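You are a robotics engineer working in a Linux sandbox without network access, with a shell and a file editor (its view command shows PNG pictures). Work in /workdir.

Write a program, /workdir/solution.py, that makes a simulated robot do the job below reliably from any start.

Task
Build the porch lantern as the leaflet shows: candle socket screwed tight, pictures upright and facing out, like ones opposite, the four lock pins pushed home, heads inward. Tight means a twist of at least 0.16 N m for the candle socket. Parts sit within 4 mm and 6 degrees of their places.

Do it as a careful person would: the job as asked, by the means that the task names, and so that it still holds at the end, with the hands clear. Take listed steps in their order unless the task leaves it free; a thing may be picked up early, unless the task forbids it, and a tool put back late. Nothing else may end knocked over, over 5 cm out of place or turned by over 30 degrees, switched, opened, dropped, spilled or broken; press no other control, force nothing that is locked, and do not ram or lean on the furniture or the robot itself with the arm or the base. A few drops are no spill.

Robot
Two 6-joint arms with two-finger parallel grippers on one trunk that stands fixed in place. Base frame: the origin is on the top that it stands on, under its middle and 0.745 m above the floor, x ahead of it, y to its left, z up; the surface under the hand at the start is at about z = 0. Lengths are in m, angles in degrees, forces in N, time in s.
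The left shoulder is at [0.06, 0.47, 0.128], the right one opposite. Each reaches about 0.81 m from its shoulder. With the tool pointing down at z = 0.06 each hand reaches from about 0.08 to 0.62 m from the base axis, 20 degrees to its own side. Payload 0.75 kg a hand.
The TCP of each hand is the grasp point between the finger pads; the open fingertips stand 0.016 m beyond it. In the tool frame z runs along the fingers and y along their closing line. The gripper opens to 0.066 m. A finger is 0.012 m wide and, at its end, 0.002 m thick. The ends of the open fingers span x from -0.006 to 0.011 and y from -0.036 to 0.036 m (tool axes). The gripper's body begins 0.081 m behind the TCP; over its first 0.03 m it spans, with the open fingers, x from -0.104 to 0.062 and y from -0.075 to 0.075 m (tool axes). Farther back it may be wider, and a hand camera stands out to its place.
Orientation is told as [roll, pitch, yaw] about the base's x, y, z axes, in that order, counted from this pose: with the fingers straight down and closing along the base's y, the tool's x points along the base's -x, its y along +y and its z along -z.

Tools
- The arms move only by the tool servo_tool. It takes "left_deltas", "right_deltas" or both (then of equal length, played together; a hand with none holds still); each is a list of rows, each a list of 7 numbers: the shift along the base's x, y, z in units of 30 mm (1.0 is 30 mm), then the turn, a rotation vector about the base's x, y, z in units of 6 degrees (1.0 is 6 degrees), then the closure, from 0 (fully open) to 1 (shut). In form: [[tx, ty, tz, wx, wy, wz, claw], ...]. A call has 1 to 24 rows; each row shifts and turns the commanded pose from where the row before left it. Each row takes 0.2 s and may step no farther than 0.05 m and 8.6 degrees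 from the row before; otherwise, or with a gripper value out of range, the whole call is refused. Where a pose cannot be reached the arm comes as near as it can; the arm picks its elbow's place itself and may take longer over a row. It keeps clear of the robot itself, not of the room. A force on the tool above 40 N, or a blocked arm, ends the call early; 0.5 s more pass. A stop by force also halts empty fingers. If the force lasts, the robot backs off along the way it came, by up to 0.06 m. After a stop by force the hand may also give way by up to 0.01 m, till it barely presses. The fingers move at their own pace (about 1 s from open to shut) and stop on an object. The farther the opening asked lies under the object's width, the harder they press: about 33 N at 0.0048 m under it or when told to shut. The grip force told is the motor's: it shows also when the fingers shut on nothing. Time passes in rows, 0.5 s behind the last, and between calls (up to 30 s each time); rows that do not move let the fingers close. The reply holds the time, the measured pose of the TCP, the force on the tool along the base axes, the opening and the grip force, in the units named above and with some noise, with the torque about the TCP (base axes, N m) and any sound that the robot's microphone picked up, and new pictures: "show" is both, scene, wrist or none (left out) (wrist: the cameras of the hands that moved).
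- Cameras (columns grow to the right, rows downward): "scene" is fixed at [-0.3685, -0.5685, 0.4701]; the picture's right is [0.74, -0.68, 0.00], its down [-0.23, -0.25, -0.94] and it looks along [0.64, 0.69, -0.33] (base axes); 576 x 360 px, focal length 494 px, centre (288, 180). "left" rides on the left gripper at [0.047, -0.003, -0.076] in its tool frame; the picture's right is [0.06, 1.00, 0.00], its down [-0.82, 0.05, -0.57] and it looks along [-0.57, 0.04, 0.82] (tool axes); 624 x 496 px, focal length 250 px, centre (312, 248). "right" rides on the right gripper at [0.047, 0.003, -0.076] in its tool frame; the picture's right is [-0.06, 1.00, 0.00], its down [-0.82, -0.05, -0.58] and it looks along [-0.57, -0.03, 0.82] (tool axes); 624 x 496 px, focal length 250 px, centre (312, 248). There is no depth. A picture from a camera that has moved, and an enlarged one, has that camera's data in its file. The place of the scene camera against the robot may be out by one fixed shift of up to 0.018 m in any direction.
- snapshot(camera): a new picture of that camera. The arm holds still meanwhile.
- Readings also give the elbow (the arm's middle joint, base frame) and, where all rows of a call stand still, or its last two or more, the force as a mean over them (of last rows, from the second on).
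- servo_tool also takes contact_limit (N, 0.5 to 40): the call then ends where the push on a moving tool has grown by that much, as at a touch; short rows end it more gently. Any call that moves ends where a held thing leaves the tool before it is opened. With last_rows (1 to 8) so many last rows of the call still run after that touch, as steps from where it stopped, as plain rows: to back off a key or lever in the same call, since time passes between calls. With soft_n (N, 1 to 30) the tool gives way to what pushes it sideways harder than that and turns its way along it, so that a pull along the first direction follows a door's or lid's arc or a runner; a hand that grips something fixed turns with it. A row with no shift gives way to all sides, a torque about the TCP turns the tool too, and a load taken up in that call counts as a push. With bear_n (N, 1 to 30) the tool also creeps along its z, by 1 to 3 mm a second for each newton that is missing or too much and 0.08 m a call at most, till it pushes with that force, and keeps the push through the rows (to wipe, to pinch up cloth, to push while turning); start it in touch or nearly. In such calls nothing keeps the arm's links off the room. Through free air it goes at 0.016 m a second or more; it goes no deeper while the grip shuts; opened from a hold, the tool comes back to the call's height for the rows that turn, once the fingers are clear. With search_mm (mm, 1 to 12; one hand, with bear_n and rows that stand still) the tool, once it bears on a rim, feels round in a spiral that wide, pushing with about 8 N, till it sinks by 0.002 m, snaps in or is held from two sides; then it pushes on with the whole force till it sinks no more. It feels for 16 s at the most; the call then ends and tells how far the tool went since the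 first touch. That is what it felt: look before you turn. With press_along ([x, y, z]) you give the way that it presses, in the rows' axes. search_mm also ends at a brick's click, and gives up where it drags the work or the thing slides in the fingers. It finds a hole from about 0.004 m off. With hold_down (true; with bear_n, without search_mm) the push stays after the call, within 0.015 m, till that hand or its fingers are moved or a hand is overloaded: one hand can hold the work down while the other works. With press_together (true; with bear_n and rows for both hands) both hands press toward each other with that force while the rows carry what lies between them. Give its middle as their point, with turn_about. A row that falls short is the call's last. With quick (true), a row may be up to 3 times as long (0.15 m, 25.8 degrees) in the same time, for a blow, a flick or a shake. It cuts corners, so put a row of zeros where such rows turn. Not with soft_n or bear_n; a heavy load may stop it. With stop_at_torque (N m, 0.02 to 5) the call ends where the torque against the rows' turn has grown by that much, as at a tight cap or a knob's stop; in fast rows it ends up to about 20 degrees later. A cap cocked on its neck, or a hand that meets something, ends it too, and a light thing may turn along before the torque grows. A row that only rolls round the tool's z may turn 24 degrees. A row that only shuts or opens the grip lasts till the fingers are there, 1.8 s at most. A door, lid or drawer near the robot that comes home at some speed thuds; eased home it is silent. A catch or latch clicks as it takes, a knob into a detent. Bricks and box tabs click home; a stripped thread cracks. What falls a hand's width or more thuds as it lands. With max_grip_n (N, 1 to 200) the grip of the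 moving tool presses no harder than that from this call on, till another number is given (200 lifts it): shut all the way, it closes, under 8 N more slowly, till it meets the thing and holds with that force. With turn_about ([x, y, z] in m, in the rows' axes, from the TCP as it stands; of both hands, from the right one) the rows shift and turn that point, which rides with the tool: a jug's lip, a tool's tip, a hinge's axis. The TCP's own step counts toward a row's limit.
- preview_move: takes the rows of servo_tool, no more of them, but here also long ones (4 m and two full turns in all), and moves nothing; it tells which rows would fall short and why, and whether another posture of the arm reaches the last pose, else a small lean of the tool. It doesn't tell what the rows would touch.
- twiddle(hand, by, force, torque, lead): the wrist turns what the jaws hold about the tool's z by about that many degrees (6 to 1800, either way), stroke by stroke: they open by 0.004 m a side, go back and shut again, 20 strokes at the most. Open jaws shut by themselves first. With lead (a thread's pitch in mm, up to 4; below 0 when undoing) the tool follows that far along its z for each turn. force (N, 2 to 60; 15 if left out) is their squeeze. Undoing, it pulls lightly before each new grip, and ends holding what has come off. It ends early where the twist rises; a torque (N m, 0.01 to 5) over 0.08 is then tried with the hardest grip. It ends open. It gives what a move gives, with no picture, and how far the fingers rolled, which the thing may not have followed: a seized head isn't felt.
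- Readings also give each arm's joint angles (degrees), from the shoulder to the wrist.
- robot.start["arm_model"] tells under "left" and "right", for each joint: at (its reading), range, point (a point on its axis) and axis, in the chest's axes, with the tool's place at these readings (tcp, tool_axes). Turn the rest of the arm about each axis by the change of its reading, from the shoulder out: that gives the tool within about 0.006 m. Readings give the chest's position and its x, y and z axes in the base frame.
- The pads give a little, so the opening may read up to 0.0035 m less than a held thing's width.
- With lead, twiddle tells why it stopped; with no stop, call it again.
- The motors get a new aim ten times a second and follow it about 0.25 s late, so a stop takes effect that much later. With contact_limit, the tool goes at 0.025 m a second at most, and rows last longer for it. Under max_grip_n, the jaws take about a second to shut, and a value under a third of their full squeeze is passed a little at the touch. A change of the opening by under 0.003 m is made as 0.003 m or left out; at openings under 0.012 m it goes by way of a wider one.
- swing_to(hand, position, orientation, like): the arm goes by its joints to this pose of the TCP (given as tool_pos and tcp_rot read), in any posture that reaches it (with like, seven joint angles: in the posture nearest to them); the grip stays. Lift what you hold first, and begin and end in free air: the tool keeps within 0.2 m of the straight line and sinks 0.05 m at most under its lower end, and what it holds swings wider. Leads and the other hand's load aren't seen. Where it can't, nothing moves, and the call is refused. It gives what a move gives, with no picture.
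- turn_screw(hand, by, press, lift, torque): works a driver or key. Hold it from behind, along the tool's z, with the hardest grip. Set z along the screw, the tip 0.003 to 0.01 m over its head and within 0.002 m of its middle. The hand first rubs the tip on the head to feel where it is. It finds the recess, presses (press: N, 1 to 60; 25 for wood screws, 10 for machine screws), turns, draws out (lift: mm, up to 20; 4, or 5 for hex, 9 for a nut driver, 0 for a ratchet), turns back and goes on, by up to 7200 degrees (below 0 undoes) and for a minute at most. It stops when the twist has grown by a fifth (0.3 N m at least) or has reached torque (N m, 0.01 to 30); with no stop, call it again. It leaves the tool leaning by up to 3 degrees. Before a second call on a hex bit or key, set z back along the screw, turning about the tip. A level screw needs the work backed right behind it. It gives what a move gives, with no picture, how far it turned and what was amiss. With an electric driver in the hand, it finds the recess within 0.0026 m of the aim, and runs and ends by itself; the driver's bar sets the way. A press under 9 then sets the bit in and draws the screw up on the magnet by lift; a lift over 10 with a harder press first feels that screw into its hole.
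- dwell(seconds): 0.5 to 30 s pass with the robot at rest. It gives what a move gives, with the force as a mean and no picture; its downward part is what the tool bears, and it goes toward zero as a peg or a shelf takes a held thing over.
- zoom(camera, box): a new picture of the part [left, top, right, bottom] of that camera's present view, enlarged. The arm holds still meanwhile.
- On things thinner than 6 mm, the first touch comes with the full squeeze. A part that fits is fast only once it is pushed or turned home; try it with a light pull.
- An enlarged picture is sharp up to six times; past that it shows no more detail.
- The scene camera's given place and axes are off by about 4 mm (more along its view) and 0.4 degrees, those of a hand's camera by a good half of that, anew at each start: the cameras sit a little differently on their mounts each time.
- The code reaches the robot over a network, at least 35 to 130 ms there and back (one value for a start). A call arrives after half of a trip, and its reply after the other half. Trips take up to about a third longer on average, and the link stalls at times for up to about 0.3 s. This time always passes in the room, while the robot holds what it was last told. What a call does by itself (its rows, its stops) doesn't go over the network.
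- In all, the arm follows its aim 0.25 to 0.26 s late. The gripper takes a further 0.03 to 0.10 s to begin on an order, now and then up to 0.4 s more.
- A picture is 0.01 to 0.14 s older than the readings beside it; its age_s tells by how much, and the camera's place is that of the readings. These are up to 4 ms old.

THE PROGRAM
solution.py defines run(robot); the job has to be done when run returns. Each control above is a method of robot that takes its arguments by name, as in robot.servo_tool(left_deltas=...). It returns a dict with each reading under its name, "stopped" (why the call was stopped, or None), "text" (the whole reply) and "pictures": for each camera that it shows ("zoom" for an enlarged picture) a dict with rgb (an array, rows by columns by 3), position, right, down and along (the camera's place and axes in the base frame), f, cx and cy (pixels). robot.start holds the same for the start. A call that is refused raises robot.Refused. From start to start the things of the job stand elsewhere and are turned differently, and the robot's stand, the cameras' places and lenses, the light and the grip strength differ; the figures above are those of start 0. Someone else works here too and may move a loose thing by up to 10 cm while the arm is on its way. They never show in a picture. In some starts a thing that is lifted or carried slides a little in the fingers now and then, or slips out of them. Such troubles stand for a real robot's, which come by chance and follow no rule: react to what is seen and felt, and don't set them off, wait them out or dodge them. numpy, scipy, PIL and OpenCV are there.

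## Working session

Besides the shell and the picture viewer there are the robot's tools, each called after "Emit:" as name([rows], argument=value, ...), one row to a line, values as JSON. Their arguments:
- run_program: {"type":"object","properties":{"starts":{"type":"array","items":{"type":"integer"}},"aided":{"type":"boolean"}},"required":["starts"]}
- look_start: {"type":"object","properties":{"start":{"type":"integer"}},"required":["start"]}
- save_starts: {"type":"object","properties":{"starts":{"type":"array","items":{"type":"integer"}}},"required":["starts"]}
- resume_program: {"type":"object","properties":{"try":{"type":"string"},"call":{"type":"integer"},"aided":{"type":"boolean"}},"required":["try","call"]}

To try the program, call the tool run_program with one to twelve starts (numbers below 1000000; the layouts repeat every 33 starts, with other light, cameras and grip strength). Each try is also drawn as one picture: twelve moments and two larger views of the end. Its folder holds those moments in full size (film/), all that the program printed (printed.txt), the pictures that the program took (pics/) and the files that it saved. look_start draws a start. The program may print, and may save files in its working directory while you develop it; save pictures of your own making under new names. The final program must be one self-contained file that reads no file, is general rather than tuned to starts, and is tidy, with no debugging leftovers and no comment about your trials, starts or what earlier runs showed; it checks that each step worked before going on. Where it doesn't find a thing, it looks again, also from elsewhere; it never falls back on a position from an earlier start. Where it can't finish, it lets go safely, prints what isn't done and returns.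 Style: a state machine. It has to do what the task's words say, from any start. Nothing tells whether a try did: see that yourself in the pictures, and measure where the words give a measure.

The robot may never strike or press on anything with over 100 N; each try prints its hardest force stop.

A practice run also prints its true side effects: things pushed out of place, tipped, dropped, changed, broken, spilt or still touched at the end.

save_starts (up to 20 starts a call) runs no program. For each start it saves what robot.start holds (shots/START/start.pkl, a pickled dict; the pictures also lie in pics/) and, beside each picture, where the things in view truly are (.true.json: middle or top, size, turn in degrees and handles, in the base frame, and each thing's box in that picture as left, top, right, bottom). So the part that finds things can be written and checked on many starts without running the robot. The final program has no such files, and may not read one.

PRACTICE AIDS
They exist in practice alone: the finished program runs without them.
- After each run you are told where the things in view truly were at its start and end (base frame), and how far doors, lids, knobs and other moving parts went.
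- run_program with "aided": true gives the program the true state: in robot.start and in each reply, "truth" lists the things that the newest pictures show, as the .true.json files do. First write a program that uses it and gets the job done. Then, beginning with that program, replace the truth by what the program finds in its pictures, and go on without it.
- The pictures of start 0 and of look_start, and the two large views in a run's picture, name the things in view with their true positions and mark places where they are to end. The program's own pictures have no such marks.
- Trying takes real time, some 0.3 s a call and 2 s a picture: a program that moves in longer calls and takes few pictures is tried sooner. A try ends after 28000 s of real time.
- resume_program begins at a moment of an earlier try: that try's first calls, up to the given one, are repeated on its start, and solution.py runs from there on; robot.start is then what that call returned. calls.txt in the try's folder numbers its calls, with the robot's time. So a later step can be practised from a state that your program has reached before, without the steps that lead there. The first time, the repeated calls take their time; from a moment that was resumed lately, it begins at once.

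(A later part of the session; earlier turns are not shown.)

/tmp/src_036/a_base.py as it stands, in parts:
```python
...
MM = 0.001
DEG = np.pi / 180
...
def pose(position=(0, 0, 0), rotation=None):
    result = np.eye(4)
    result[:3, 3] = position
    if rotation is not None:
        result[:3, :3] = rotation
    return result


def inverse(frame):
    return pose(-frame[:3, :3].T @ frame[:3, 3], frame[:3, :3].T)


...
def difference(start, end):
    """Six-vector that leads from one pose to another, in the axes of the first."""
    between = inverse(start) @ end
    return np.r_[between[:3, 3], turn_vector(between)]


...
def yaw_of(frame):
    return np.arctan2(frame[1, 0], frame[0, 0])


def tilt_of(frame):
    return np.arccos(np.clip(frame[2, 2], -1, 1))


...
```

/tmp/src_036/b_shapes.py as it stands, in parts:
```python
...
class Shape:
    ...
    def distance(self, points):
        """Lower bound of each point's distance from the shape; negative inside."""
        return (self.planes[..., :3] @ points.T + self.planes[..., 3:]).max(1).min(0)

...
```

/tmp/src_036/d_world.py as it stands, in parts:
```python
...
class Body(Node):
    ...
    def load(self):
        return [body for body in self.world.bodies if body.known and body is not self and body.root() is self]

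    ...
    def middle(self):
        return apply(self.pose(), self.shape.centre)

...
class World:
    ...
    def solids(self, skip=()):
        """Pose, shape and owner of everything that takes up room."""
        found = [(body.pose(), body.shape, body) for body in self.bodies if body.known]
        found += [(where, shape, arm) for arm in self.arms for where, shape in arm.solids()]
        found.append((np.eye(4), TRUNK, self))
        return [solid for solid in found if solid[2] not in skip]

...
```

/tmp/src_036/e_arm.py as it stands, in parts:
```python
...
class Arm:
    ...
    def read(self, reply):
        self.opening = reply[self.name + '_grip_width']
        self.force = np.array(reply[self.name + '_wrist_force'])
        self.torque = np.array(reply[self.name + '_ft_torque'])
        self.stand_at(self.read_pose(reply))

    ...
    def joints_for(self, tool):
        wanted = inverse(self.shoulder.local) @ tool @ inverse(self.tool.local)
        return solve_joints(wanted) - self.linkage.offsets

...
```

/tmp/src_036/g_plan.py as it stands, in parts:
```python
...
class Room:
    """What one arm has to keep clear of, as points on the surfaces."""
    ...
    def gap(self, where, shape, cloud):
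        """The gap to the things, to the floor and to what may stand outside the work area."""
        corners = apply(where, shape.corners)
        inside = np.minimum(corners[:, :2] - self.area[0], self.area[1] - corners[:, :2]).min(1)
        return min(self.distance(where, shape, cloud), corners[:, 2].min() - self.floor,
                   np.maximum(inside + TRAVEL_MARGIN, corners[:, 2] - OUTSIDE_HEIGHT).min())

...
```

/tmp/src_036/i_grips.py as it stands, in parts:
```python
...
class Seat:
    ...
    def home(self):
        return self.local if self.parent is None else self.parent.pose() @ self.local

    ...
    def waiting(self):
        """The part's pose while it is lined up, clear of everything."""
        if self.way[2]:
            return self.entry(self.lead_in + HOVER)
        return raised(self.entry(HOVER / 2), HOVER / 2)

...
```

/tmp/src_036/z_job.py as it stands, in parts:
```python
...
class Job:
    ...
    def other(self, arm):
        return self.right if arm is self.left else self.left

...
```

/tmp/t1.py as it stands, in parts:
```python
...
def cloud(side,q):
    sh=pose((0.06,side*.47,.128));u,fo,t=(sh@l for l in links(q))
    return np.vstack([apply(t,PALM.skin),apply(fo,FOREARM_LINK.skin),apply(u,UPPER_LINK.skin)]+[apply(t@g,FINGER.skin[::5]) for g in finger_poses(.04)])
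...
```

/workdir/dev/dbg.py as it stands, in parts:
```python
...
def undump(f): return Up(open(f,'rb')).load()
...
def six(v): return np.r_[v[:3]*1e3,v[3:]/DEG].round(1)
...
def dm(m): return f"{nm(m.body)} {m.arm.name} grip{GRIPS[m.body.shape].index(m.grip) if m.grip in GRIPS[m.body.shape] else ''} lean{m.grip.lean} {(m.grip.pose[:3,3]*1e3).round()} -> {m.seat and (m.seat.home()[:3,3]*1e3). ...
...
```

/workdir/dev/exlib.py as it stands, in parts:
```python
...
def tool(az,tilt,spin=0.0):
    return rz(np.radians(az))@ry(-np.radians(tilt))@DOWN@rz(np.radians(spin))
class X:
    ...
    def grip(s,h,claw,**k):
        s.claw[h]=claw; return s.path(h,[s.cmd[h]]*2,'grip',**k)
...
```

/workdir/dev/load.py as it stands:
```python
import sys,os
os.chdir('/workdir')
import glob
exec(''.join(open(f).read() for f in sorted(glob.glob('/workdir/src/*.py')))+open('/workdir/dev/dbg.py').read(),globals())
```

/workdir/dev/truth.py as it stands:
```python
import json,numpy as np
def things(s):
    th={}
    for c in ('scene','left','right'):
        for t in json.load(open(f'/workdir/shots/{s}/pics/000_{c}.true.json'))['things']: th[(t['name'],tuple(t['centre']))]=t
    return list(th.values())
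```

```bash
cd /workdir; cat src/a_base.py src/b_shapes.py
```

```text
"""Builds the porch lantern with two arms.

The program keeps one estimate of both arms' calibration and of the pose of every part, and
improves it by fitting edge models of the parts to each picture. A state machine works through
the leaflet; every state checks its result by sight and touch before the next one begins.
"""
import collections
import contextlib
import itertools

import cv2
import numpy as np
from scipy.sparse.csgraph import dijkstra
from scipy.spatial import ConvexHull
from scipy.spatial.transform import Rotation

MM = 0.001
DEG = np.pi / 180
UP = np.array([0.0, 0.0, 1.0])
TOOL_DOWN = np.diag([-1.0, 1.0, -1.0])
RANDOM = np.random.default_rng(0)
norm = np.linalg.norm


class StepFailed(Exception):
    """A step did not give the result that it was meant to give."""


class Refusal(StepFailed):
    """The robot did not take a call, and nothing moved."""


# ---------------------------------------------------------------- poses

def rot_x(angle):
    c, s = np.cos(angle), np.sin(angle)
    return np.array([[1, 0, 0], [0, c, -s], [0, s, c]])


def rot_y(angle):
    c, s = np.cos(angle), np.sin(angle)
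    return np.array([[c, 0, s], [0, 1, 0], [-s, 0, c]])


def rot_z(angle):
    c, s = np.cos(angle), np.sin(angle)
    return np.array([[c, -s, 0], [s, c, 0], [0, 0, 1]])


def turn(vector):
    """Rotation matrix of a rotation vector."""
    return cv2.Rodrigues(np.array(vector, float))[0]


def turn_vector(matrix):
    """Rotation vector of a rotation or a pose."""
    return Rotation.from_matrix(matrix[:3, :3]).as_rotvec()


def pose(position=(0, 0, 0), rotation=None):
    result = np.eye(4)
    result[:3, 3] = position
    if rotation is not None:
        result[:3, :3] = rotation
    return result


def inverse(frame):
    return pose(-frame[:3, :3].T @ frame[:3, 3], frame[:3, :3].T)


def apply(frame, points):
    return np.asarray(points) @ frame[:3, :3].T + frame[:3, 3]


def raised(frame, height):
    return pose(UP * height) @ frame


def small_pose(step):
    """Pose of a six-vector: a shift and a rotation vector."""
    return pose(step[:3], turn(step[3:]))


def difference(start, end):
    """Six-vector that leads from one pose to another, in the axes of the first."""
    between = inverse(start) @ end
    return np.r_[between[:3, 3], turn_vector(between)]


def blend(start, end, share):
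    return start @ small_pose(difference(start, end) * share)


def adjoint(frame):
    """Takes a small motion in a frame's own axes to the axes of its parent."""
    (x, y, z), rotation = frame[:3, 3], frame[:3, :3]
    result = np.zeros((6, 6))
    result[:3, :3] = result[3:, 3:] = rotation
    result[:3, 3:] = np.array([[0, -z, y], [z, 0, -x], [-y, x, 0]]) @ rotation
    return result


def shortened(vector, amount):
    return vector * max(0, 1 - amount / (norm(vector) + 1e-9))


def limited(vector, length):
    return vector - shortened(vector, length)


def spread(shift, angle):
    """Covariance of a pose from its standard deviations in mm and degrees."""
    return np.diag(np.r_[np.ones(3) * shift * MM, np.ones(3) * angle * DEG] ** 2)


def yaw_of(frame):
    return np.arctan2(frame[1, 0], frame[0, 0])


def tilt_of(frame):
    return np.arccos(np.clip(frame[2, 2], -1, 1))


def tool_rotation(heading, lean, spin=0.0):
    """Tool that points down, leaned towards a heading and spun about its own axis."""
    return rot_z(heading) @ rot_y(-lean) @ TOOL_DOWN @ rot_z(spin)


# ---------------------------------------------------------------- arm kinematics

UPPER_ARM = np.array([0.06, 0.0, 0.3])
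UPPER, CRANK = norm(UPPER_ARM), np.arctan2(UPPER_ARM[0], UPPER_ARM[2])
FOREARM = 0.3
HAND = 0.1997
STRETCH = 0.601
JOINT_LOW = np.array([-150, -100, 14, -168, 9, -168]) * DEG
JOINT_HIGH = np.array([150, 68, 152, 168, 125, 168]) * DEG
JOINT_STOPS = np.array([[-172, -103, 13, -174, 3, -174], [172, 69.8, 156, 174, 125.8, 174]]) * DEG


def links(joints):
    """Poses of the upper arm, the forearm and the tool, seen from the shoulder."""
    upper = rot_z(joints[0]) @ rot_y(joints[1])
    fore = upper @ rot_y(joints[2])
    hand = fore @ rot_z(joints[3]) @ rot_y(joints[4]) @ rot_z(joints[5])
    elbow = upper @ UPPER_ARM
    tool = elbow + fore[:, 2] * FOREARM + hand[:, 2] * HAND
    return pose(rotation=upper), pose(elbow, fore), pose(tool, hand)


def forward(joints):
    return links(joints)[2]


def joint_twists(joints):
    """The tool's motion about the shoulder for a unit turn of each joint."""
    upper, fore, tool = links(joints)
    wrist = tool[:3, 3] - HAND * tool[:3, 2]
    points = np.array([upper[:3, 3], upper[:3, 3], fore[:3, 3], wrist, wrist, wrist])
    axes = np.array([UP, upper[:3, 1], upper[:3, 1], fore[:3, 2],
                     fore[:3, :3] @ rot_z(joints[3])[:, 1], tool[:3, 2]])
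    return np.vstack([np.cross(points, axes).T, axes.T])


def solve_joints(tools):
    """Joint angles for tool poses seen from the shoulder; beyond reach the arm is stretched."""
    x, y, z = np.moveaxis(tools[..., :3, 3] - HAND * tools[..., :3, 2], -1, 0)
    cosine = (x * x + y * y + z * z - UPPER ** 2 - FOREARM ** 2) / (2 * UPPER * FOREARM)
    bend, waist = np.arccos(np.clip(cosine, -1, 1)), np.arctan2(y, x)
    slope = np.arctan2(np.hypot(x, y), z) - np.arctan2(FOREARM * np.sin(bend), UPPER + FOREARM * np.cos(bend))
    first, second, third = np.moveaxis(tools[..., :3, :3], (-2, -1), (0, 1))
    ahead, left = np.cos(waist) * first + np.sin(waist) * second, np.cos(waist) * second - np.sin(waist) * first
    c, s = np.cos(slope + bend), np.sin(slope + bend)
    down, outward = c * ahead - s * third, s * ahead + c * third
    return np.stack([waist, slope - CRANK, bend + CRANK, np.arctan2(left[2], down[2]),
                     np.arctan2(np.hypot(left[2], down[2]), outward[2]), np.arctan2(outward[1], -outward[0])], -1)


# ---------------------------------------------------------------- shapes (lengths in mm)

def rectangle(half_x, half_y, z, x=0.0, y=0.0):
    return np.array([(x + a * half_x, y + b * half_y, z)
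                     for a, b in ((-1, -1), (1, -1), (1, 1), (-1, 1))], float)


def circle(radius, z, corners=32):
    angles = np.arange(corners) * 2 * np.pi / corners
    return np.c_[radius * np.cos(angles), radius * np.sin(angles), np.full(corners, z)]


def box(half_x, half_y, low, high, x=0.0, y=0.0):
    return np.r_[rectangle(half_x, half_y, low, x, y), rectangle(half_x, half_y, high, x, y)]


def drum(radius, low, high):
    return np.r_[circle(radius, low, 12), circle(radius, high, 12)]


def outline(corners):
    return list(zip(corners, np.roll(corners, -1, axis=0)))


def uprights(corners):
    return list(zip(*np.split(corners, 2)))


def wires(corners):
    low, high = np.split(corners, 2)
    return outline(low) + outline(high) + uprights(corners)


def along(edges, spacing):
    """Points spread over line segments, with the index of the segment of each."""
    counts = np.maximum(np.round(spacing), 1).astype(int)
    index = np.repeat(np.arange(len(edges)), counts)
    share = (np.arange(len(index)) - (np.cumsum(counts) - counts)[index] + 0.5) / counts[index]
    return edges[index, 0] + (edges[index, 1] - edges[index, 0]) * share[:, None], index


class Shape:
    """Convex solids for collisions and sight lines, and the edges that show in a picture.

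    A solid is given by its corners, a tube by its radius and the heights of its ends.
    """

    def __init__(self, solids, edges=(), tubes=(), symmetry=1, grain=6):
        self.solids, self.symmetry = solids, symmetry
        self.edges = np.array(edges, float).reshape(-1, 2, 3) * MM
        self.tubes = np.array(tubes, float).reshape(-1, 3) * MM
        self.corners = np.vstack(solids) * MM
        self.centre = (self.corners.min(0) + self.corners.max(0)) / 2
        self.half = self.corners.max(0) - self.centre
        self.radius = norm(self.corners - self.centre, axis=1).max()
        hulls = [ConvexHull(np.array(solid) * MM) for solid in solids]
        planes = [np.unique(hull.equations.round(7), axis=0) for hull in hulls]
        most = max(len(faces) for faces in planes)
        self.planes = np.array([np.resize(faces, (most, 4)) for faces in planes])
        sides = np.vstack([hull.points[hull.simplices[:, pair]]
                           for hull in hulls for pair in ([0, 1], [1, 2], [0, 2])])
        points, _ = along(sides, norm(sides[:, 1] - sides[:, 0], axis=1) / (grain * MM / 2))
        faces = [np.array([(a, b, 1 - a - b) for a in shares for b in shares if a + b < 1]) @ triangle
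                 for hull in hulls for triangle in hull.points[hull.simplices]
                 for shares in [np.arange(0.1, 1, min(0.02 / np.ptp(triangle, axis=0).max(), 1))]]
        points = np.vstack([self.corners, points, *faces])
        _, first = np.unique(np.round(points / (grain * MM)), axis=0, return_index=True)
        self.skin = points[np.union1d(first, np.arange(len(self.corners)))]

    def distance(self, points):
        """Lower bound of each point's distance from the shape; negative inside."""
        return (self.planes[..., :3] @ points.T + self.planes[..., 3:]).max(1).min(0)

    def blocks(self, points, eye, margin):
        """Which of the points the shape, grown by a margin, hides from an eye."""
        start = self.planes[..., :3] @ points.T + self.planes[..., 3:] - margin
        slope = self.planes[..., :3] @ (eye - points).T
        crossing = -start / np.where(np.abs(slope) < 1e-12, 1e-12, slope)
        enter = np.where(slope < 0, crossing, 0).max(1).clip(0)
        leave = np.where(slope >= 0, crossing, 1).min(1).clip(None, 1)
        return (leave > enter).any(0)

    def contours(self, eye):
        """The edges, with the outlines of the tubes as an eye sees them."""
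        lines = [self.edges]
        for radius, low, high in self.tubes:
            half = np.arccos(min(radius / max(np.hypot(eye[0], eye[1]), 1e-6), 1))
            for angle in np.arctan2(eye[1], eye[0]) + np.array([-half, half]):
                x, y = radius * np.cos(angle), radius * np.sin(angle)
                lines.append([[(x, y, low), (x, y, high)]])
        return np.concatenate(lines)


class Group:
    """Shapes that move as one and are fitted to a picture together; each has its pose in the group."""

    def __init__(self, members):
        self.members = [(where, inverse(where), shape) for where, shape in members]

    def blocks(self, points, eye, margin):
        return np.any([shape.blocks(apply(back, points), apply(back, eye), margin)
                       for _, back, shape in self.members], axis=0)

    def contours(self, eye):
        return np.concatenate([apply(where, shape.contours(apply(back, eye))) for where, back, shape in self.members])


PITCH = 60
BASE_TOP = 34
STUD_TOP = 42
POST_FOOT = 22
POST_BODY = 140
POST_TOP = 171
FRAME_THICKNESS = 12
PANEL_HALF_WIDTH = 53
PANEL_HEIGHT = 139
SOCKET_HEIGHT = 30
SOCKET_FLOOR = 15
POST_PLACES = rectangle(32.5, 32.5, 31)
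RACK_SLOTS = (-66, -22, 22, 66)
RACK_FLOOR = 8
CORNERS = ((-PITCH, -PITCH), (PITCH, -PITCH), (PITCH, PITCH), (-PITCH, PITCH))


def base_shape(half=80, low=10.5, mortise=6.9, stud=4):
    plate = box(half, half, low, BASE_TOP)
    edges = wires(plate) + outline(circle(stud - 1, STUD_TOP, 12))
    for x, y in CORNERS:
        edges += outline(rectangle(mortise, mortise, BASE_TOP, x, y))
    return Shape([plate, box(half - 6, half - 6, 0, low), drum(stud, BASE_TOP, STUD_TOP)], edges,
                 [(stud, BASE_TOP, STUD_TOP - 1)], 4)


def post_shape(half=10.85, body=POST_BODY, top=POST_TOP, foot=POST_FOOT, tenon=6, groove=3.3,
               bevel=1.5, hole=3, hole_low=12, hole_high=19):
    """Origin at the lower shoulder; grooves on the +x and +y faces, pin hole along x."""
    shaft = box(half, half, 0, body)
    head, heel = box(tenon, tenon, body, top - 2), box(tenon, tenon, 2 - foot, 0)
    edges = wires(shaft) + uprights(head) + uprights(heel)
    edges += outline(rectangle(tenon - bevel, tenon - bevel, top))
    edges += outline(rectangle(tenon - bevel, tenon - bevel, -foot))
    for side in (-1, 1):
        edges += [((half, side * groove, 0), (half, side * groove, body)),
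                  ((side * groove, half, 0), (side * groove, half, body))]
        window = rectangle((hole_high - hole_low) / 2, hole, side * tenon,
                           body + (hole_low + hole_high) / 2)
        edges += outline(window[:, ::-1])
    tips = [np.r_[block, rectangle(tenon - bevel, tenon - bevel, z)]
            for block, z in ((head, top), (heel, -foot))]
    return Shape([shaft] + tips, edges, grain=5)


def panel_shape(with_front, half=PANEL_HALF_WIDTH, thick=2.5, height=PANEL_HEIGHT, stile=8.9, rail=9.7):
    """Origin in the middle of the lower edge; the picture and the lattice over it face -y."""
    slab, left, right = box(half, thick, 0, height), stile - half, half - stile
    front = [((x, -thick, rail), (x, -thick, height - rail)) for x in (left, -34, -32, 32, 34, right)]
    front += [((left, -thick, z), (right, -thick, z)) for z in (rail, 23, 25, 33, 35, 104, 106, 114, 116, height - rail)]
    return Shape([slab], wires(slab) + front * with_front)


def frame_shape(half=76, thick=FRAME_THICKNESS, hole=6.6, window=46, bar=12, bow=22, top=44):
    """Origin in the middle of the underside; the handle runs along x."""
    edges = wires(box(half, half, 0, thick))
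    for x, y in CORNERS:
        edges += outline(rectangle(hole, hole, thick, x, y))
    for side in (-1, 1):
        edges += outline(rectangle(window, (window - bar) / 2, thick, y=side * (window + bar) / 2))
    handle = [box(bow + 3, 3, top - 6, top)] + [box(3, 3, thick, top, x) for x in (-bow, bow)]
    rim, middle = (half - window) / 2, (half + window) / 2
    bars = [box(half, bar, 0, thick)] + [box(half, rim, 0, thick, y=y) for y in (-middle, middle)]
    bars += [box(rim, half, 0, thick, x) for x in (-middle, middle)]
    return Shape(bars + handle, edges, symmetry=2)


def socket_shape(radius=21, lip=19, bore=17.75, sunk=28.8, neck=12.2, low=13):
    edges = outline(circle(radius, SOCKET_HEIGHT)) + outline(circle(lip, SOCKET_HEIGHT))
    edges += outline(circle(bore, sunk)) + outline(circle(radius, low)) + outline(circle(neck, 0, 24))
    return Shape([drum(radius, low, sunk), drum(neck, 0, low)], edges,
                 [(radius, low, SOCKET_HEIGHT), (neck, 0, low)], 0)


def candle_shape(radius=17, low=1.5, high=51.5, rim=15.9, top=53):
    edges = outline(circle(radius, low)) + outline(circle(rim, top))
    body = np.r_[drum(radius, low, high), circle(rim, top, 12), circle(rim, 0, 12)]
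    return Shape([body, drum(3.5, top, 73)], edges, [(radius, low, high)], 0)


def pin_shape(back=13.8, half=5.9, height=15.9, shank=2.7, high=6, taper=22, tip=1.6, tip_low=1,
              tip_high=4.2):
    """Origin on the ground under the front of the head; the tip points along +x."""
    head = box(back / 2, half, 0, height, -back / 2)
    stem = box(taper / 2, shank, 0, high, taper / 2)
    point = np.array([(26, -tip, tip_low), (26, tip, tip_low), (26, -tip, tip_high), (26, tip, tip_high)])
    edges = wires(head) + [stem[pair] for pair in ([0, 1], [3, 2], [4, 5], [7, 6])]
    edges += list(zip(stem[[1, 2, 5, 6]], point)) + outline(point[[0, 1, 3, 2]])
    return Shape([head, np.r_[stem, point]], edges, grain=4)


def holder_shape(half_x, half_y, height, symmetry, holes):
    block = box(half_x, half_y, 0, height)
    return Shape([block], wires(block) + [edge for hole in holes for edge in outline(hole)],
                 symmetry=symmetry, grain=8)


def on_leaflet(across, up):
    """Points of the leaflet, which leans back from the middle of its lower edge."""
    return np.array([(v * np.sin(30.5 * DEG), u, v * np.cos(30.5 * DEG)) for v in up for u in across])


def leaflet_shape(half=212, height=306):
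    sheet = on_leaflet((-half, half), (0, height))
    return Shape([np.r_[sheet, sheet + (4, 0, 0)]], outline(sheet[[0, 1, 3, 2]]), grain=20)


BASE, POST, FRAME = base_shape(), post_shape(), frame_shape()
PANEL, UNREAD_PANEL = panel_shape(True), panel_shape(False)
SOCKET, CANDLE, PIN, LEAFLET = socket_shape(), candle_shape(), pin_shape(), leaflet_shape()
POST_HOLDER = holder_shape(56, 56, 31, 4, [rectangle(6.6, 6.6, 31, x, y) for x, y, _ in POST_PLACES])
LANTERN = Shape([box(80, 80, 0, BASE_TOP + POST_TOP)], grain=10)
PANEL_HOLDER = holder_shape(62, 82, 26, 2, [rectangle(54, 3.1, 26, y=y) for y in RACK_SLOTS])

FINGER = Shape([np.r_[rectangle(6, 1, 16, 2.5, 1), rectangle(29, 12, -45, 2.5, 15),
                      rectangle(29, 12.5, -58, 2.5, 16), rectangle(22, 12, -78, 2.5, 16)]], grain=5)
PALM = Shape([box(30, 76, -108, -77), box(30, 24, -140, -84, -87), box(22, 14, -96, -70, 44),
              box(50, 30, -135, -85, -15), drum(55, -178, -130), drum(42, -235, -178)], grain=12)
FOREARM_LINK = Shape([box(28, 32, -30, 300)], grain=20)
UPPER_LINK = Shape([np.r_[box(30, 40, -30, 300), box(30, 40, 270, 330, 60)]], grain=25)
PEDESTAL = Shape([drum(75, -128, -45), drum(55, -45, 30)], grain=15)
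TRUNK = Shape([drum(48, 0, 50), drum(41, 0, 600) @ rot_y(25 * DEG) + (0, 0, 50)], grain=20)


def finger_poses(opening):
    """The two fingers in the tool's frame; one is the mirror image of the other."""
    return [pose((0, side * opening / 2, 0), np.diag([1.0, side, 1.0])) for side in (1, -1)]
```

```bash
cd /workdir; cat > /tmp/r.py <<'E'
exec(open('/workdir/dev/load.py').read())
def parts(room,joints,load):
    arm=room.arm;solids=arm.solids(joints);tool=solids[2][0]
    near=room.cloud
    return np.array([room.gap(*solids[0],near),room.gap(*solids[1],near),room.gap(*solids[2],near)-5*MM,room.distance(*solids[3],room.cloud[~room.pedestal])-10*MM,room.gap(tool@load[1],load[0],near),arm.room(joints)/DEG/1e3])*1e3
for f in ['036_start41/s1056_carry','036_start76/s1004_carry','036_start182/s0815_carry','036_start76/s0824_carry']:
    try: job,_,_=undump(f'runs/{f}.pkl')
    except Exception as e: print(f,e);continue
    m=job.move;arm=m.arm;body=m.body
    o=job.other(arm);o.linkage.readings=np.array([-25*o.side,-42,108,0,80,0])*DEG
    goal=arm.joints_for((m.seat.home() if m.then else m.seat.waiting())@inverse(body.local))
    room=Room(arm);load=(body.shape,body.local)
    print(f,dm(m));print(' start',arm.joints/DEG,parts(room,arm.joints,load),body.middle(),tilt_of(body.pose())/DEG,yaw_of(body.pose())/DEG);print(' goal',goal/DEG,parts(room,goal,load),yaw_of(m.seat.home())/DEG, room.overreach/DEG)
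    print(' nominal goal',arm.joints_for(m.seat.waiting()@m.grip.pose)/DEG, 'inhand',six(difference(inverse(m.grip.pose),body.local)))
E
python /tmp/r.py; ls runs/036_start76/s08[0-3]*; ls runs/036_start41/s105*
```

```text
036_start41/s1056_carry panel2 left grip163 lean-48 [-26.   0. 137.] -> [326.  22.  34.] short48
 start [ -65.18   -7.43  109.9   -38.26   34.39 -134.32] [35.   35.   46.47 25.   35.   25.39] [ 0.18 -0.    0.17] 1.1673209514952545 -90.81737536945242
 goal [-76.16  21.03  47.19  41.23  92.92 115.42] [35.   35.   30.   25.   15.96 14.04] -1.7860427045930047 -1.5
 nominal goal [-76.22  21.17  47.22  41.33  93.23 115.22] inhand [-0.6  1.  -1.5  0.2  0.1  0.3]
036_start76/s1004_carry panel2 left grip163 lean-48 [-26.   0. 137.] -> [325.  31.  34.] short48
 start [ -72.14   -7.37  110.04  -20.4    29.07 -149.87] [35.   35.   56.95 25.   35.   18.13] [0.18 0.   0.17] 0.9556303030191662 -86.30456330793334
 goal [-79.98  19.14  52.1   48.4   89.22 114.  ] [35.   35.   30.   25.   15.88 18.93] -3.942512502708319 -1.5
 nominal goal [-80.    19.8   50.97  48.22  90.26 114.32] inhand [-1.8  0.8 -0.9  0.4  0.5  0.4]
036_start182/s0815_carry panel0 left grip61 lean-40 [ 25.   0. 138.] -> [288. 109.  34.] short40
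 start [ -69.23   -3.53  101.89  -18.14   44.11 -150.96] [35.   54.96 30.   25.   35.   17.04] [ 0.18 -0.    0.17] 1.3128404939581109 90.10755633644071
 goal [-79.03   7.72  63.69  41.6  100.7  104.66] [35.   35.   30.   25.   15.95 24.3 ] -173.87089827848274 -1.5
 nominal goal [-79.36   7.56  64.29  42.28 100.39 103.74] inhand [-1.3  0.7 -0.   0.3  0.7  0.4]
036_start76/s0824_carry panel0 right grip89 lean0 [-37.   0. 142.] -> [ 180. -120.  100.] short0 THEN panel0 left grip189 lean60 [ 54.  -0. 137.] -> None short0
 start [ 30.1   25.77  62.06   4.98  96.75 -38.18] [57.28 35.   30.   25.   14.01 28.25] [ 0.45 -0.25  0.11] 0.32484006712728714 -108.52036807396996
 goal [ 65.14  -3.82  91.59   0.6   91.85 128.18] [35.   35.   30.   25.   35.   33.15] 119.99999999999999 -1.5
 nominal goal [ 63.93  -1.91  86.67   2.54  97.72 126.98] inhand [-1.3  9.1 -2.   3.5  0.1  0. ]
runs/036_start76/s0807_grasp.pkl
runs/036_start76/s0824_carry.pkl
runs/036_start76/s0825_recover.pkl
runs/036_start76/s0827_carry.pkl
runs/036_start76/s0827_choose.pkl
runs/036_start76/s0833_approach.pkl
runs/036_start41/s1056_carry.pkl
runs/036_start41/s1056_choose.pkl
runs/036_start41/s1057_recover.pkl
runs/036_start41/s1059_carry.pkl
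runs/036_start41/s1059_choose.pkl
```

```bash
cd /workdir; cat dev/fake.py dev/plan.py; for k in 287 321 64 110; do echo == $k; grep "FAILED\|MOVE pin\|PLAN.*\(pin\|None\)\|SEATED pin" runs/036_start$k/log.txt | cut -c1-200 | grep -v "PLAN.*pin" | head -30; done
```

```text
exec(open('/workdir/dev/load.py').read())
sys.path.insert(0,'/workdir/dev')
from truth import things
class FakeRobot:
    Refused=KeyError
    def __init__(s,k): s.start=pickle.load(open(f'/workdir/shots/{k}/start.pkl','rb'))
def fake(k):
    job=Job(FakeRobot(k));T=things(k);S=spread(.5,.3);used=set()
    K={'lantern base':'base','battery candle':'candle','grooved post':'post','lock pin':'pin','maple panel':'panel','pine panel':'panel','lantern frame':'frame','candle socket':'socket','panel holder':'panel holder','post holder':'post holder'}
    for t in T:
        n=K.get(t['name'])
        if not n: continue
        b=next((b for b in job.world.bodies if b.name==n and not b.known),None)
        if b is None: continue
        c=np.array(t['centre']);c[2]=t['foot_top_z'][0]
        b.put(None,pose(c,rot_z(t['yaw']*DEG+np.pi*(n=='pin')))@pose({'post':(0,0,.022),'pin':(-.006,0,0)}.get(n,(0,0,0))),S)
        b.sunk={'post':.022,'panel':.018}.get(n,0);b.kind=t['name'].split()[0]
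    P=[p for p in job.posts if p.known]
    if not job.holder.known and P: job.holder.put(None,pose(np.mean([p.pose()[:3,3] for p in P],0)*(1,1,0),P[0].pose()[:3,:3]),S)
    P=[p for p in job.panels if p.known]
    if not job.rack.known and P: job.rack.put(None,pose(np.mean([p.pose()[:3,3] for p in P],0)*(1,1,0),P[0].pose()[:3,:3]),S)
    job.leaflet.put(None,pose((max(.56,max(b.corners()[:,0].max() for b in job.world.bodies if b.known and -.14<b.middle()[1]<.3)+.045),.08,0)),S)
    return job
def built(k,shift=(0,0)):
    job=fake(k);b=job.base;b.local=pose((*shift,0))@b.local
    for c,p in enumerate(job.posts): p.put(b,post_seat(b,c).home(),spread(.5,.3))
    for c,p in enumerate(job.panels): p.put(b,panel_seat(b,job.posts,c).home(),spread(.5,.3))
    job.frame.put(b,frame_seat(b,job.posts,0).home(),spread(.5,.3));job.socket.known=job.candle.known=False
    return job
exec(open('/workdir/dev/fake.py').read())
S=spread(.5,.3);D['quiet']=1
d=lambda m:f"{m.arm.name[0]}{m.grip.lean}"+(f"s{m.short*1e3:.0f}" if m.short else '')+('P' if isinstance(m.grip,Pinch) else '')
@wrap(Planner,'best')
def _(old,s):
    r=old(s);D['c']=r[0];D['tries']=D.get('tries',0)+1;return r
def do(job,bodies,seats,out):
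    bodies=[b for b in bodies if b.known and b.seat is None];s=''
    if not bodies: out.append('-');return
    for rep in range(5):
        D['tries']=0;m=plan_move(job.world,bodies,seats,0)
        for a in job.world.arms: a.held=None
        if m is None: s+='NONE';m=Move(bodies[0],None,None,seats[0]);break
        if not rep: s=f"{D['c']:.1f}"+'!'*(D['tries']-1)+':'
        if m.then:
            s+=d(m)+'>';bodies=[m.body];a=m.then.arm;a.held,a.grip=m.body,m.then.grip;m.body.put(a.tool,a.pose()@inverse(a.grip.pose),S);continue
        if m.seat.parent is None: s+=f"{d(m)}T";m.body.put(None,m.seat.home(),S);m.body.sunk=0;continue
        s+=d(m);break
    else: s+='LOOP';m.seat=seats[0]
    m.body.put(m.seat.parent,m.seat.home(),S);m.body.seat=m.seat
    if m.body.shape is PIN and m.short:
        p=Planner(job.world,[m.body],[m.seat]).finish(m.seat,m.short);s+='/'+(d(p) if p else 'NOPINCH')
    out.append(s)
    return m
for k in eval(sys.argv[1]):
    job=fake(k);out=[];t=time.time();b=job.base
    W=lambda:norm(apply(b.pose(),rectangle(PITCH,PITCH,0)*MM)[:,None,:2]-np.array([a.nominal[:2,3] for a in job.world.arms]),axis=2).min(1).max()
    out.append('W%.0f'%(W()*1e3))
    for x in [job.socket,job.candle,*job.pins]:
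        if not x.known: job.passed.add(x)
    while (m:=job.room_making_move()):
        out.append('%s:%s%s'%(nm(m.body),d(m),((m.seat.home()-m.body.pose())[:2,3]*1e3).round()));m.body.local=m.seat.home()
    out.append('W%.0f'%(W()*1e3))
    if len(sys.argv)>2: print(k,' '.join(out),f'{time.time()-t:.0f}s',flush=True);continue
    do(job,[job.socket],socket_seats(b),out)
    if not job.socket.known: job.socket.put(b,socket_seats(b)[0].home(),S)
    do(job,[job.candle],candle_seats(job.socket),out);out.append('|')
    seats=[post_seat(b,c) for c in range(4)];posts=[None]*4;free=list(seats)
    for _ in range(4):
        m=do(job,job.posts,free,out)
        if m: posts[seats.index(m.seat)]=m.body;free.remove(m.seat)
    if None in posts: print(k,' '.join(out));continue
    out.append('|');q=int(np.argmin([Planner(job.world,[job.frame],[frame_seat(b,posts,q),frame_seat(b,posts,q+2)]).best()[0] for q in (0,1)])) if job.frame.known else 0
    for kind,qq in(('maple',q),('pine',1-q)):
        free=[panel_seat(b,posts,s) for s in(qq,qq+2)]
        for _ in range(2):
            m=do(job,[p for p in job.panels if getattr(p,'kind','')==kind],free,out)
            if m: free.remove(m.seat)
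    out.append('|');do(job,[job.frame],[frame_seat(b,posts,q),frame_seat(b,posts,q+2)],out);out.append('|')
    if not job.frame.known: job.frame.put(b,frame_seat(b,posts,q).home(),S)
    free=[pin_seat(p) for p in posts]
    for i,p in enumerate(job.pins):
        if not p.known: p.put(None,pose((.3,.6,0)),S)
    for _ in range(4):
        m=do(job,job.pins,free,out)
        if m: free.remove(m.seat)
    print(k,(b.pose()[:2,3]*1e3).round().astype(int),'%.0f'%(yaw_of(b.pose())/DEG%90),' '.join(out),f'{time.time()-t:.0f}s',flush=True)
import resource;print(resource.getrusage(0).ru_maxrss/1e3,'MB')
== 287
[129 p54 261s] MOVE pin0 left grip6 lean24 [-9.  0. 22.] -> [160.   0.   0.] short0
[139 p56 287s] FAILED approach the pin is not where it was
[146 p58 297s] MOVE pin0 left grip68 lean24 [-7.  2. 26.] -> [160.   0.   0.] short0
[672 p119 1080s] FAILED insert the post did not go in
[851 p152 1352s] PLAN 5.4 panel0 right grip89 lean0 [-37.   0. 142.] -> [ 180. -120.  100.] short0 THEN panel0 left grip189 lean60 [ 54.  -0. 137.] -> None short0 5s
[1088 p192 1720s] PLAN 4.8 panel2 left grip20 lean32 [ -3.   0. 142.] -> [180. 120. 100.] short0 THEN panel2 right grip200 lean75 [56. -0. 70.] -> None short0 8s
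[1146 p201 1824s] PLAN 2.9 panel2 right grip200 lean75 [56. -0. 70.] -> [165. -25. 107.] short0 THEN panel2 left grip97 lean16 [-17.  -0. 142.] -> None short0 9s
[1319 p230 2069s] MOVE pin2 left grip2 lean8 [-6.  0. 21.] -> [425.  91. 186.] short12
[1391 p247 2186s] SEATED pin2 [-10.2  -0.3   0.1   0.4   0.2   0.9] dd 0.77 fast False base [355.  130.1] 13.3
[1391 p247 2186s] MOVE pin2 left grip lean16 [ 4. -0. 26.] -> [426.  91. 186.] short0
[1417 p250 2228s] SEATED pin2 [-1.5 -0.2  0.1  1.  -0.4  0. ] dd 0.25 fast True base [355.1 130.2] 13.2
[1417 p250 2228s] MOVE pin0 left grip0 lean0 [-5.  0. 20.] -> [316.  59. 186.] short12
[1475 p259 2316s] SEATED pin0 [-13.8  -0.6   0.    0.3  -0.5   1.2] dd 0.71 fast False base [355.1 129.3] 13.1
[1475 p259 2316s] MOVE pin0 left grip lean0 [ 6.  2. 24.] -> [316.  59. 186.] short0
[1496 p262 2357s] SEATED pin0 [-0.1 -0.1  0.   0.4 -0.9  0.7] dd 0.25 fast True base [355.2 129.1] 13.0
[1496 p262 2357s] MOVE pin3 left grip67 lean16 [-7.  0. 25.] -> [394. 200. 186.] short17
[1559 p277 2450s] SEATED pin3 [-18.4  -0.1   0.1   0.6   0.    0.1] dd 0.36 fast False base [355.2 129.3] 13.2
[1559 p277 2450s] MOVE pin3 left grip lean0 [ 8.  2. 24.] -> [394. 200. 186.] short0
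[1585 p280 2502s] SEATED pin3 [-0.6 -0.2  0.1  0.4 -1.5 -0.7] dd 0.23 fast True base [354.9 129.9] 13.2
[1585 p280 2502s] PLAN inf None 3s
[1585 p280 2502s] FAILED choose no grip brings the pin to its place
[1587 p280 2509s] PLAN inf None 3s
[1587 p280 2509s] FAILED choose no grip brings the pin to its place
[1589 p280 2514s] PLAN inf None 3s
[1589 p280 2514s] FAILED choose no grip brings the pin to its place
[1591 p280 2519s] PLAN inf None 3s
[1591 p280 2519s] FAILED choose no grip brings the pin to its place
[1593 p280 2523s] PLAN inf None 3s
[1593 p280 2523s] FAILED choose no grip brings the pin to its place
[1595 p280 2528s] PLAN inf None 3s
== 321
[745 p122 1125s] FAILED insert the post did not go in
[799 p130 1200s] PLAN 3.9 panel3 right grip183 lean45 [-52.   0.  74.] -> [180.   0. 100.] short0 THEN panel3 left grip106 lean32 [  3.  -0. 142.] -> None short0 6s
[930 p154 1383s] PLAN 5.4 panel0 right grip108 lean32 [ 20.  -0. 142.] -> [180.   0. 100.] short0 THEN panel0 left grip174 lean60 [-54.   0. 137.] -> None short0 5s
[1070 p181 1583s] FAILED verify the panel is not where it was left
[1182 p200 1761s] PLAN 4.6 panel1 right grip182 lean30 [-50.   0.  75.] -> [180.   0. 100.] short0 THEN panel1 left grip121 lean56 [  7.  -0. 140.] -> None short0 7s
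[1375 p234 2024s] MOVE pin0 left grip6 lean24 [-9.  0. 22.] -> [401.   5. 186.] short12
[1438 p245 2107s] SEATED pin0 [-13.   -0.2   0.    0.4  -0.7   0.2] dd 0.80 fast False base [346.2  63.8] 85.2
[1438 p245 2107s] MOVE pin0 left grip lean-24 [ 6. -6. 25.] -> [401.   5. 186.] short0
[1468 p248 2151s] SEATED pin0 [-0.4  0.   0.   0.1 -0.4  0.5] dd 0.38 fast True base [346.5  63.7] 85.2
[1468 p248 2151s] MOVE pin1 left grip30 lean16 [-7. -0. 21.] -> [288.   8. 186.] short12
[1535 p263 2263s] SEATED pin1 [-13.1  -1.    0.1   2.4  -0.6   4.3] dd 0.48 fast False base [346.2  63.7] 84.8
[1535 p263 2263s] MOVE pin1 left grip lean16 [ 6. -0. 26.] -> [287.   9. 186.] short0
[1567 p266 2323s] SEATED pin1 [-0.3 -0.   0.1  0.6 -1.5  1.6] dd 0.23 fast True base [346.3  63.7] 84.9
[1567 p266 2323s] MOVE pin2 left grip2 lean8 [-6.  0. 21.] -> [406. 119. 186.] short12
[1626 p278 2404s] SEATED pin2 [-11.4  -0.2   0.    0.5   0.3   0.3] dd 0.77 fast False base [345.8  63.4] 85.0
[1626 p278 2404s] MOVE pin2 left grip lean0 [ 5.  2. 24.] -> [405. 119. 186.] short0
[1645 p280 2441s] SEATED pin2 [-0.9 -0.4  0.   0.9 -1.1 -0.1] dd 0.23 fast True base [346.   63.5] 85.0
[1645 p280 2441s] PLAN inf None 4s
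[1645 p280 2441s] FAILED choose no grip brings the pin to its place
[1647 p280 2448s] PLAN inf None 4s
[1647 p280 2448s] FAILED choose no grip brings the pin to its place
[1649 p280 2454s] PLAN inf None 3s
[1649 p280 2454s] FAILED choose no grip brings the pin to its place
[1651 p280 2458s] PLAN inf None 3s
[1651 p280 2458s] FAILED choose no grip brings the pin to its place
[1653 p280 2463s] PLAN inf None 4s
[1653 p280 2463s] FAILED choose no grip brings the pin to its place
[1655 p280 2468s] PLAN inf None 3s
[1655 p280 2468s] FAILED choose no grip brings the pin to its place
[1657 p280 2473s] PLAN inf None 4s
== 64
[746 p122 1100s] PLAN 5.7 panel0 right grip89 lean0 [-37.   0. 142.] -> [ 180. -120.  100.] short0 THEN panel0 left grip189 lean60 [ 54.  -0. 137.] -> None short0 3s
[992 p168 1447s] PLAN 4.9 panel2 right grip182 lean30 [-50.   0.  75.] -> [ 180. -120.  100.] short0 THEN panel2 left grip121 lean56 [  7.  -0. 140.] -> None short0 7s
[1189 p201 1743s] MOVE pin0 left grip6 lean24 [-9.  0. 22.] -> [405.  38. 186.] short12
[1244 p210 1818s] SEATED pin0 [-15.1  -0.2   0.    0.3  -1.    0.8] dd 0.82 fast False base [327.2  59.2] 26.4
[1244 p210 1818s] MOVE pin0 right grip lean40 [ 7. -5. 26.] -> [405.  37. 186.] short0
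[1274 p213 1866s] SEATED pin0 [-0.5 -0.3 -0.1  0.3 -0.7 -0.5] dd 0.23 fast True base [327.3  59. ] 26.5
[1274 p213 1866s] MOVE pin2 right grip68 lean24 [-7.  2. 26.] -> [306. -19. 186.] short17
[1342 p228 1972s] SEATED pin2 [-16.9   0.5  -0.3   1.5   0.2  -0.3] dd 0.35 fast False base [327.1  58.6] 26.7
[1342 p228 1972s] MOVE pin2 right grip lean16 [ 8.  0. 26.] -> [306. -20. 186.] short0
[1371 p231 2024s] SEATED pin2 [-0.4 -0.3  0.2  1.5 -1.1 -0.2] dd 0.22 fast True base [327.   58.6] 26.7
[1371 p231 2024s] MOVE pin1 left grip22 lean-32 [-0.  0. 19.] -> [349. 137. 186.] short17
[1437 p242 2133s] FAILED verify the pin is not in its seat
[1439 p242 2137s] MOVE pin1 left grip67 lean16 [-7.  0. 25.] -> [348. 137. 186.] short17
[1500 p253 2213s] SEATED pin1 [-18.8   0.5  -0.3   1.1   0.9  -0.3] dd 0.29 fast False base [327.   59.7] 26.4
[1500 p253 2213s] MOVE pin1 left grip lean16 [ 8.  0. 26.] -> [349. 138. 186.] short0
[1525 p256 2256s] SEATED pin1 [-0.5 -0.1  0.2 -0.7 -1.  -0.3] dd 0.21 fast True base [326.8  59.6] 26.6
[1525 p256 2256s] MOVE pin3 left grip59 lean56 [-7. -7. 23.] -> [320. 400.   0.] short0
[1543 p258 2289s] FAILED grasp the fingers did not get round the pin
[1545 p258 2291s] MOVE pin3 left grip59 lean56 [-7. -7. 23.] -> [320. 400.   0.] short0
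[1562 p260 2311s] FAILED grasp the fingers did not get round the pin
[1564 p260 2313s] MOVE pin3 left grip59 lean56 [-7. -7. 23.] -> [320. 440.   0.] short0
[1581 p262 2334s] FAILED grasp the fingers did not get round the pin
[1583 p262 2336s] MOVE pin3 left grip59 lean56 [-7. -7. 23.] -> [160. 200.   0.] short0
[1601 p264 2358s] FAILED grasp the fingers did not get round the pin
[1603 p264 2359s] MOVE pin3 left grip59 lean56 [-7. -7. 23.] -> [160. 200.   0.] short0
[1621 p266 2381s] FAILED grasp the fingers did not get round the pin
[1623 p266 2382s] MOVE pin3 left grip59 lean56 [-7. -7. 23.] -> [320. 400.   0.] short0
[1640 p268 2402s] FAILED grasp the fingers did not get round the pin
[1642 p268 2404s] MOVE pin3 left grip59 lean56 [-7. -7. 23.] -> [360. 480.   0.] short0
[1659 p270 2425s] FAILED grasp the fingers did not get round the pin
== 110
[594 p97 961s] PLAN 5.4 panel0 right grip89 lean0 [-37.   0. 142.] -> [ 180. -120.  100.] short0 THEN panel0 left grip189 lean60 [ 54.  -0. 137.] -> None short0 6s
[717 p120 1131s] PLAN 6.8 panel3 right grip2 lean0 [ 20.   0. 142.] -> [ 180. -120.  100.] short0 THEN panel3 left grip175 lean75 [-56.   0. 135.] -> None short0 2s
[948 p161 1454s] PLAN 4.9 panel1 right grip182 lean30 [-50.   0.  75.] -> [180.   0. 100.] short0 THEN panel1 left grip121 lean56 [  7.  -0. 140.] -> None short0 4s
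[1130 p192 1717s] MOVE pin1 left grip6 lean24 [-9.  0. 22.] -> [442.  55. 186.] short12
[1196 p207 1810s] SEATED pin1 [-10.8   0.2  -0.   -0.7   2.9  -0.3] dd 0.82 fast False base [368.9  88.7] 17.6
[1196 p207 1810s] MOVE pin1 left grip lean-24 [ 4. -6. 25.] -> [442.  55. 186.] short0
[1228 p209 1862s] SEATED pin1 [-0.5 -0.   0.   0.1 -1.2 -0.9] dd 0.27 fast True base [369.4  87.3] 17.6
[1228 p209 1862s] MOVE pin0 left grip54 lean16 [-7. -0. 25.] -> [335.  13. 186.] short17
[1299 p223 1983s] SEATED pin0 [-19.2  -0.1  -0.    0.7  -0.3   0.7] dd 0.39 fast False base [368.2  87.9] 17.6
[1299 p223 1983s] MOVE pin0 left grip lean16 [ 9. -0. 26.] -> [334.  15. 186.] short0
[1330 p226 2033s] SEATED pin0 [-0.3  0.1  0.2 -0.1 -0.8 -0.7] dd 0.25 fast True base [368.   88.5] 17.8
[1330 p226 2033s] MOVE pin3 left grip26 lean0 [-10.   0.  20.] -> [401. 162. 186.] short12
[1385 p235 2118s] SEATED pin3 [-12.7  -0.4   0.2   0.9  -1.1   1.1] dd 0.35 fast False base [367.7  88.9] 17.4
[1385 p235 2118s] MOVE pin3 left grip lean0 [ 5.  2. 24.] -> [402. 163. 186.] short0
[1410 p238 2168s] SEATED pin3 [-0.5 -0.3  0.   1.2 -1.6  0.3] dd 0.25 fast True base [367.9  89.1] 17.4
[1410 p238 2168s] MOVE pin2 left grip52 lean0 [-7.  2. 24.] -> [294. 123. 186.] short17
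[1497 p262 2358s] SEATED pin2 [-17.3   0.    0.    0.    0.    0. ] dd 3.61 fast False base [367.3  89.6] 18.0
[1497 p262 2358s] FAILED verify the pin is not where it was left
[1510 p264 2404s] MOVE pin2 left grip lean0 [ 7.  2. 24.] -> [293. 123. 186.] short0
[1515 p266 2416s] FAILED approach the pin is not where it was
[1528 p268 2463s] MOVE pin2 left grip lean8 [11. -1. 26.] -> [293. 123. 186.] short0
[1534 p270 2478s] FAILED approach the pin is not where it was
[1546 p272 2532s] MOVE pin2 left grip lean8 [12. -1. 26.] -> [292. 123. 186.] short0
[1579 p278 2612s] SEATED pin2 [-16.3   0.9  -2.8  -1.8  -2.3  -2.8] dd 0.69 fast False base [366.3  88.5] 17.0
[1579 p278 2612s] FAILED verify the pin stands 16 mm out
[1581 p278 2619s] MOVE pin2 left grip lean16 [ 7.  0. 26.] -> [293. 123. 186.] short0
[1587 p280 2629s] FAILED approach the pin is not where it was
[1710 p326 2908s] FAILED survey the pin was not found
[1815 p368 3118s] MOVE pin2 left grip10 lean40 [-12.   0.  21.] -> [160. 280.   0.] short0
[1821 p370 3132s] FAILED approach the pin is not where it was
```

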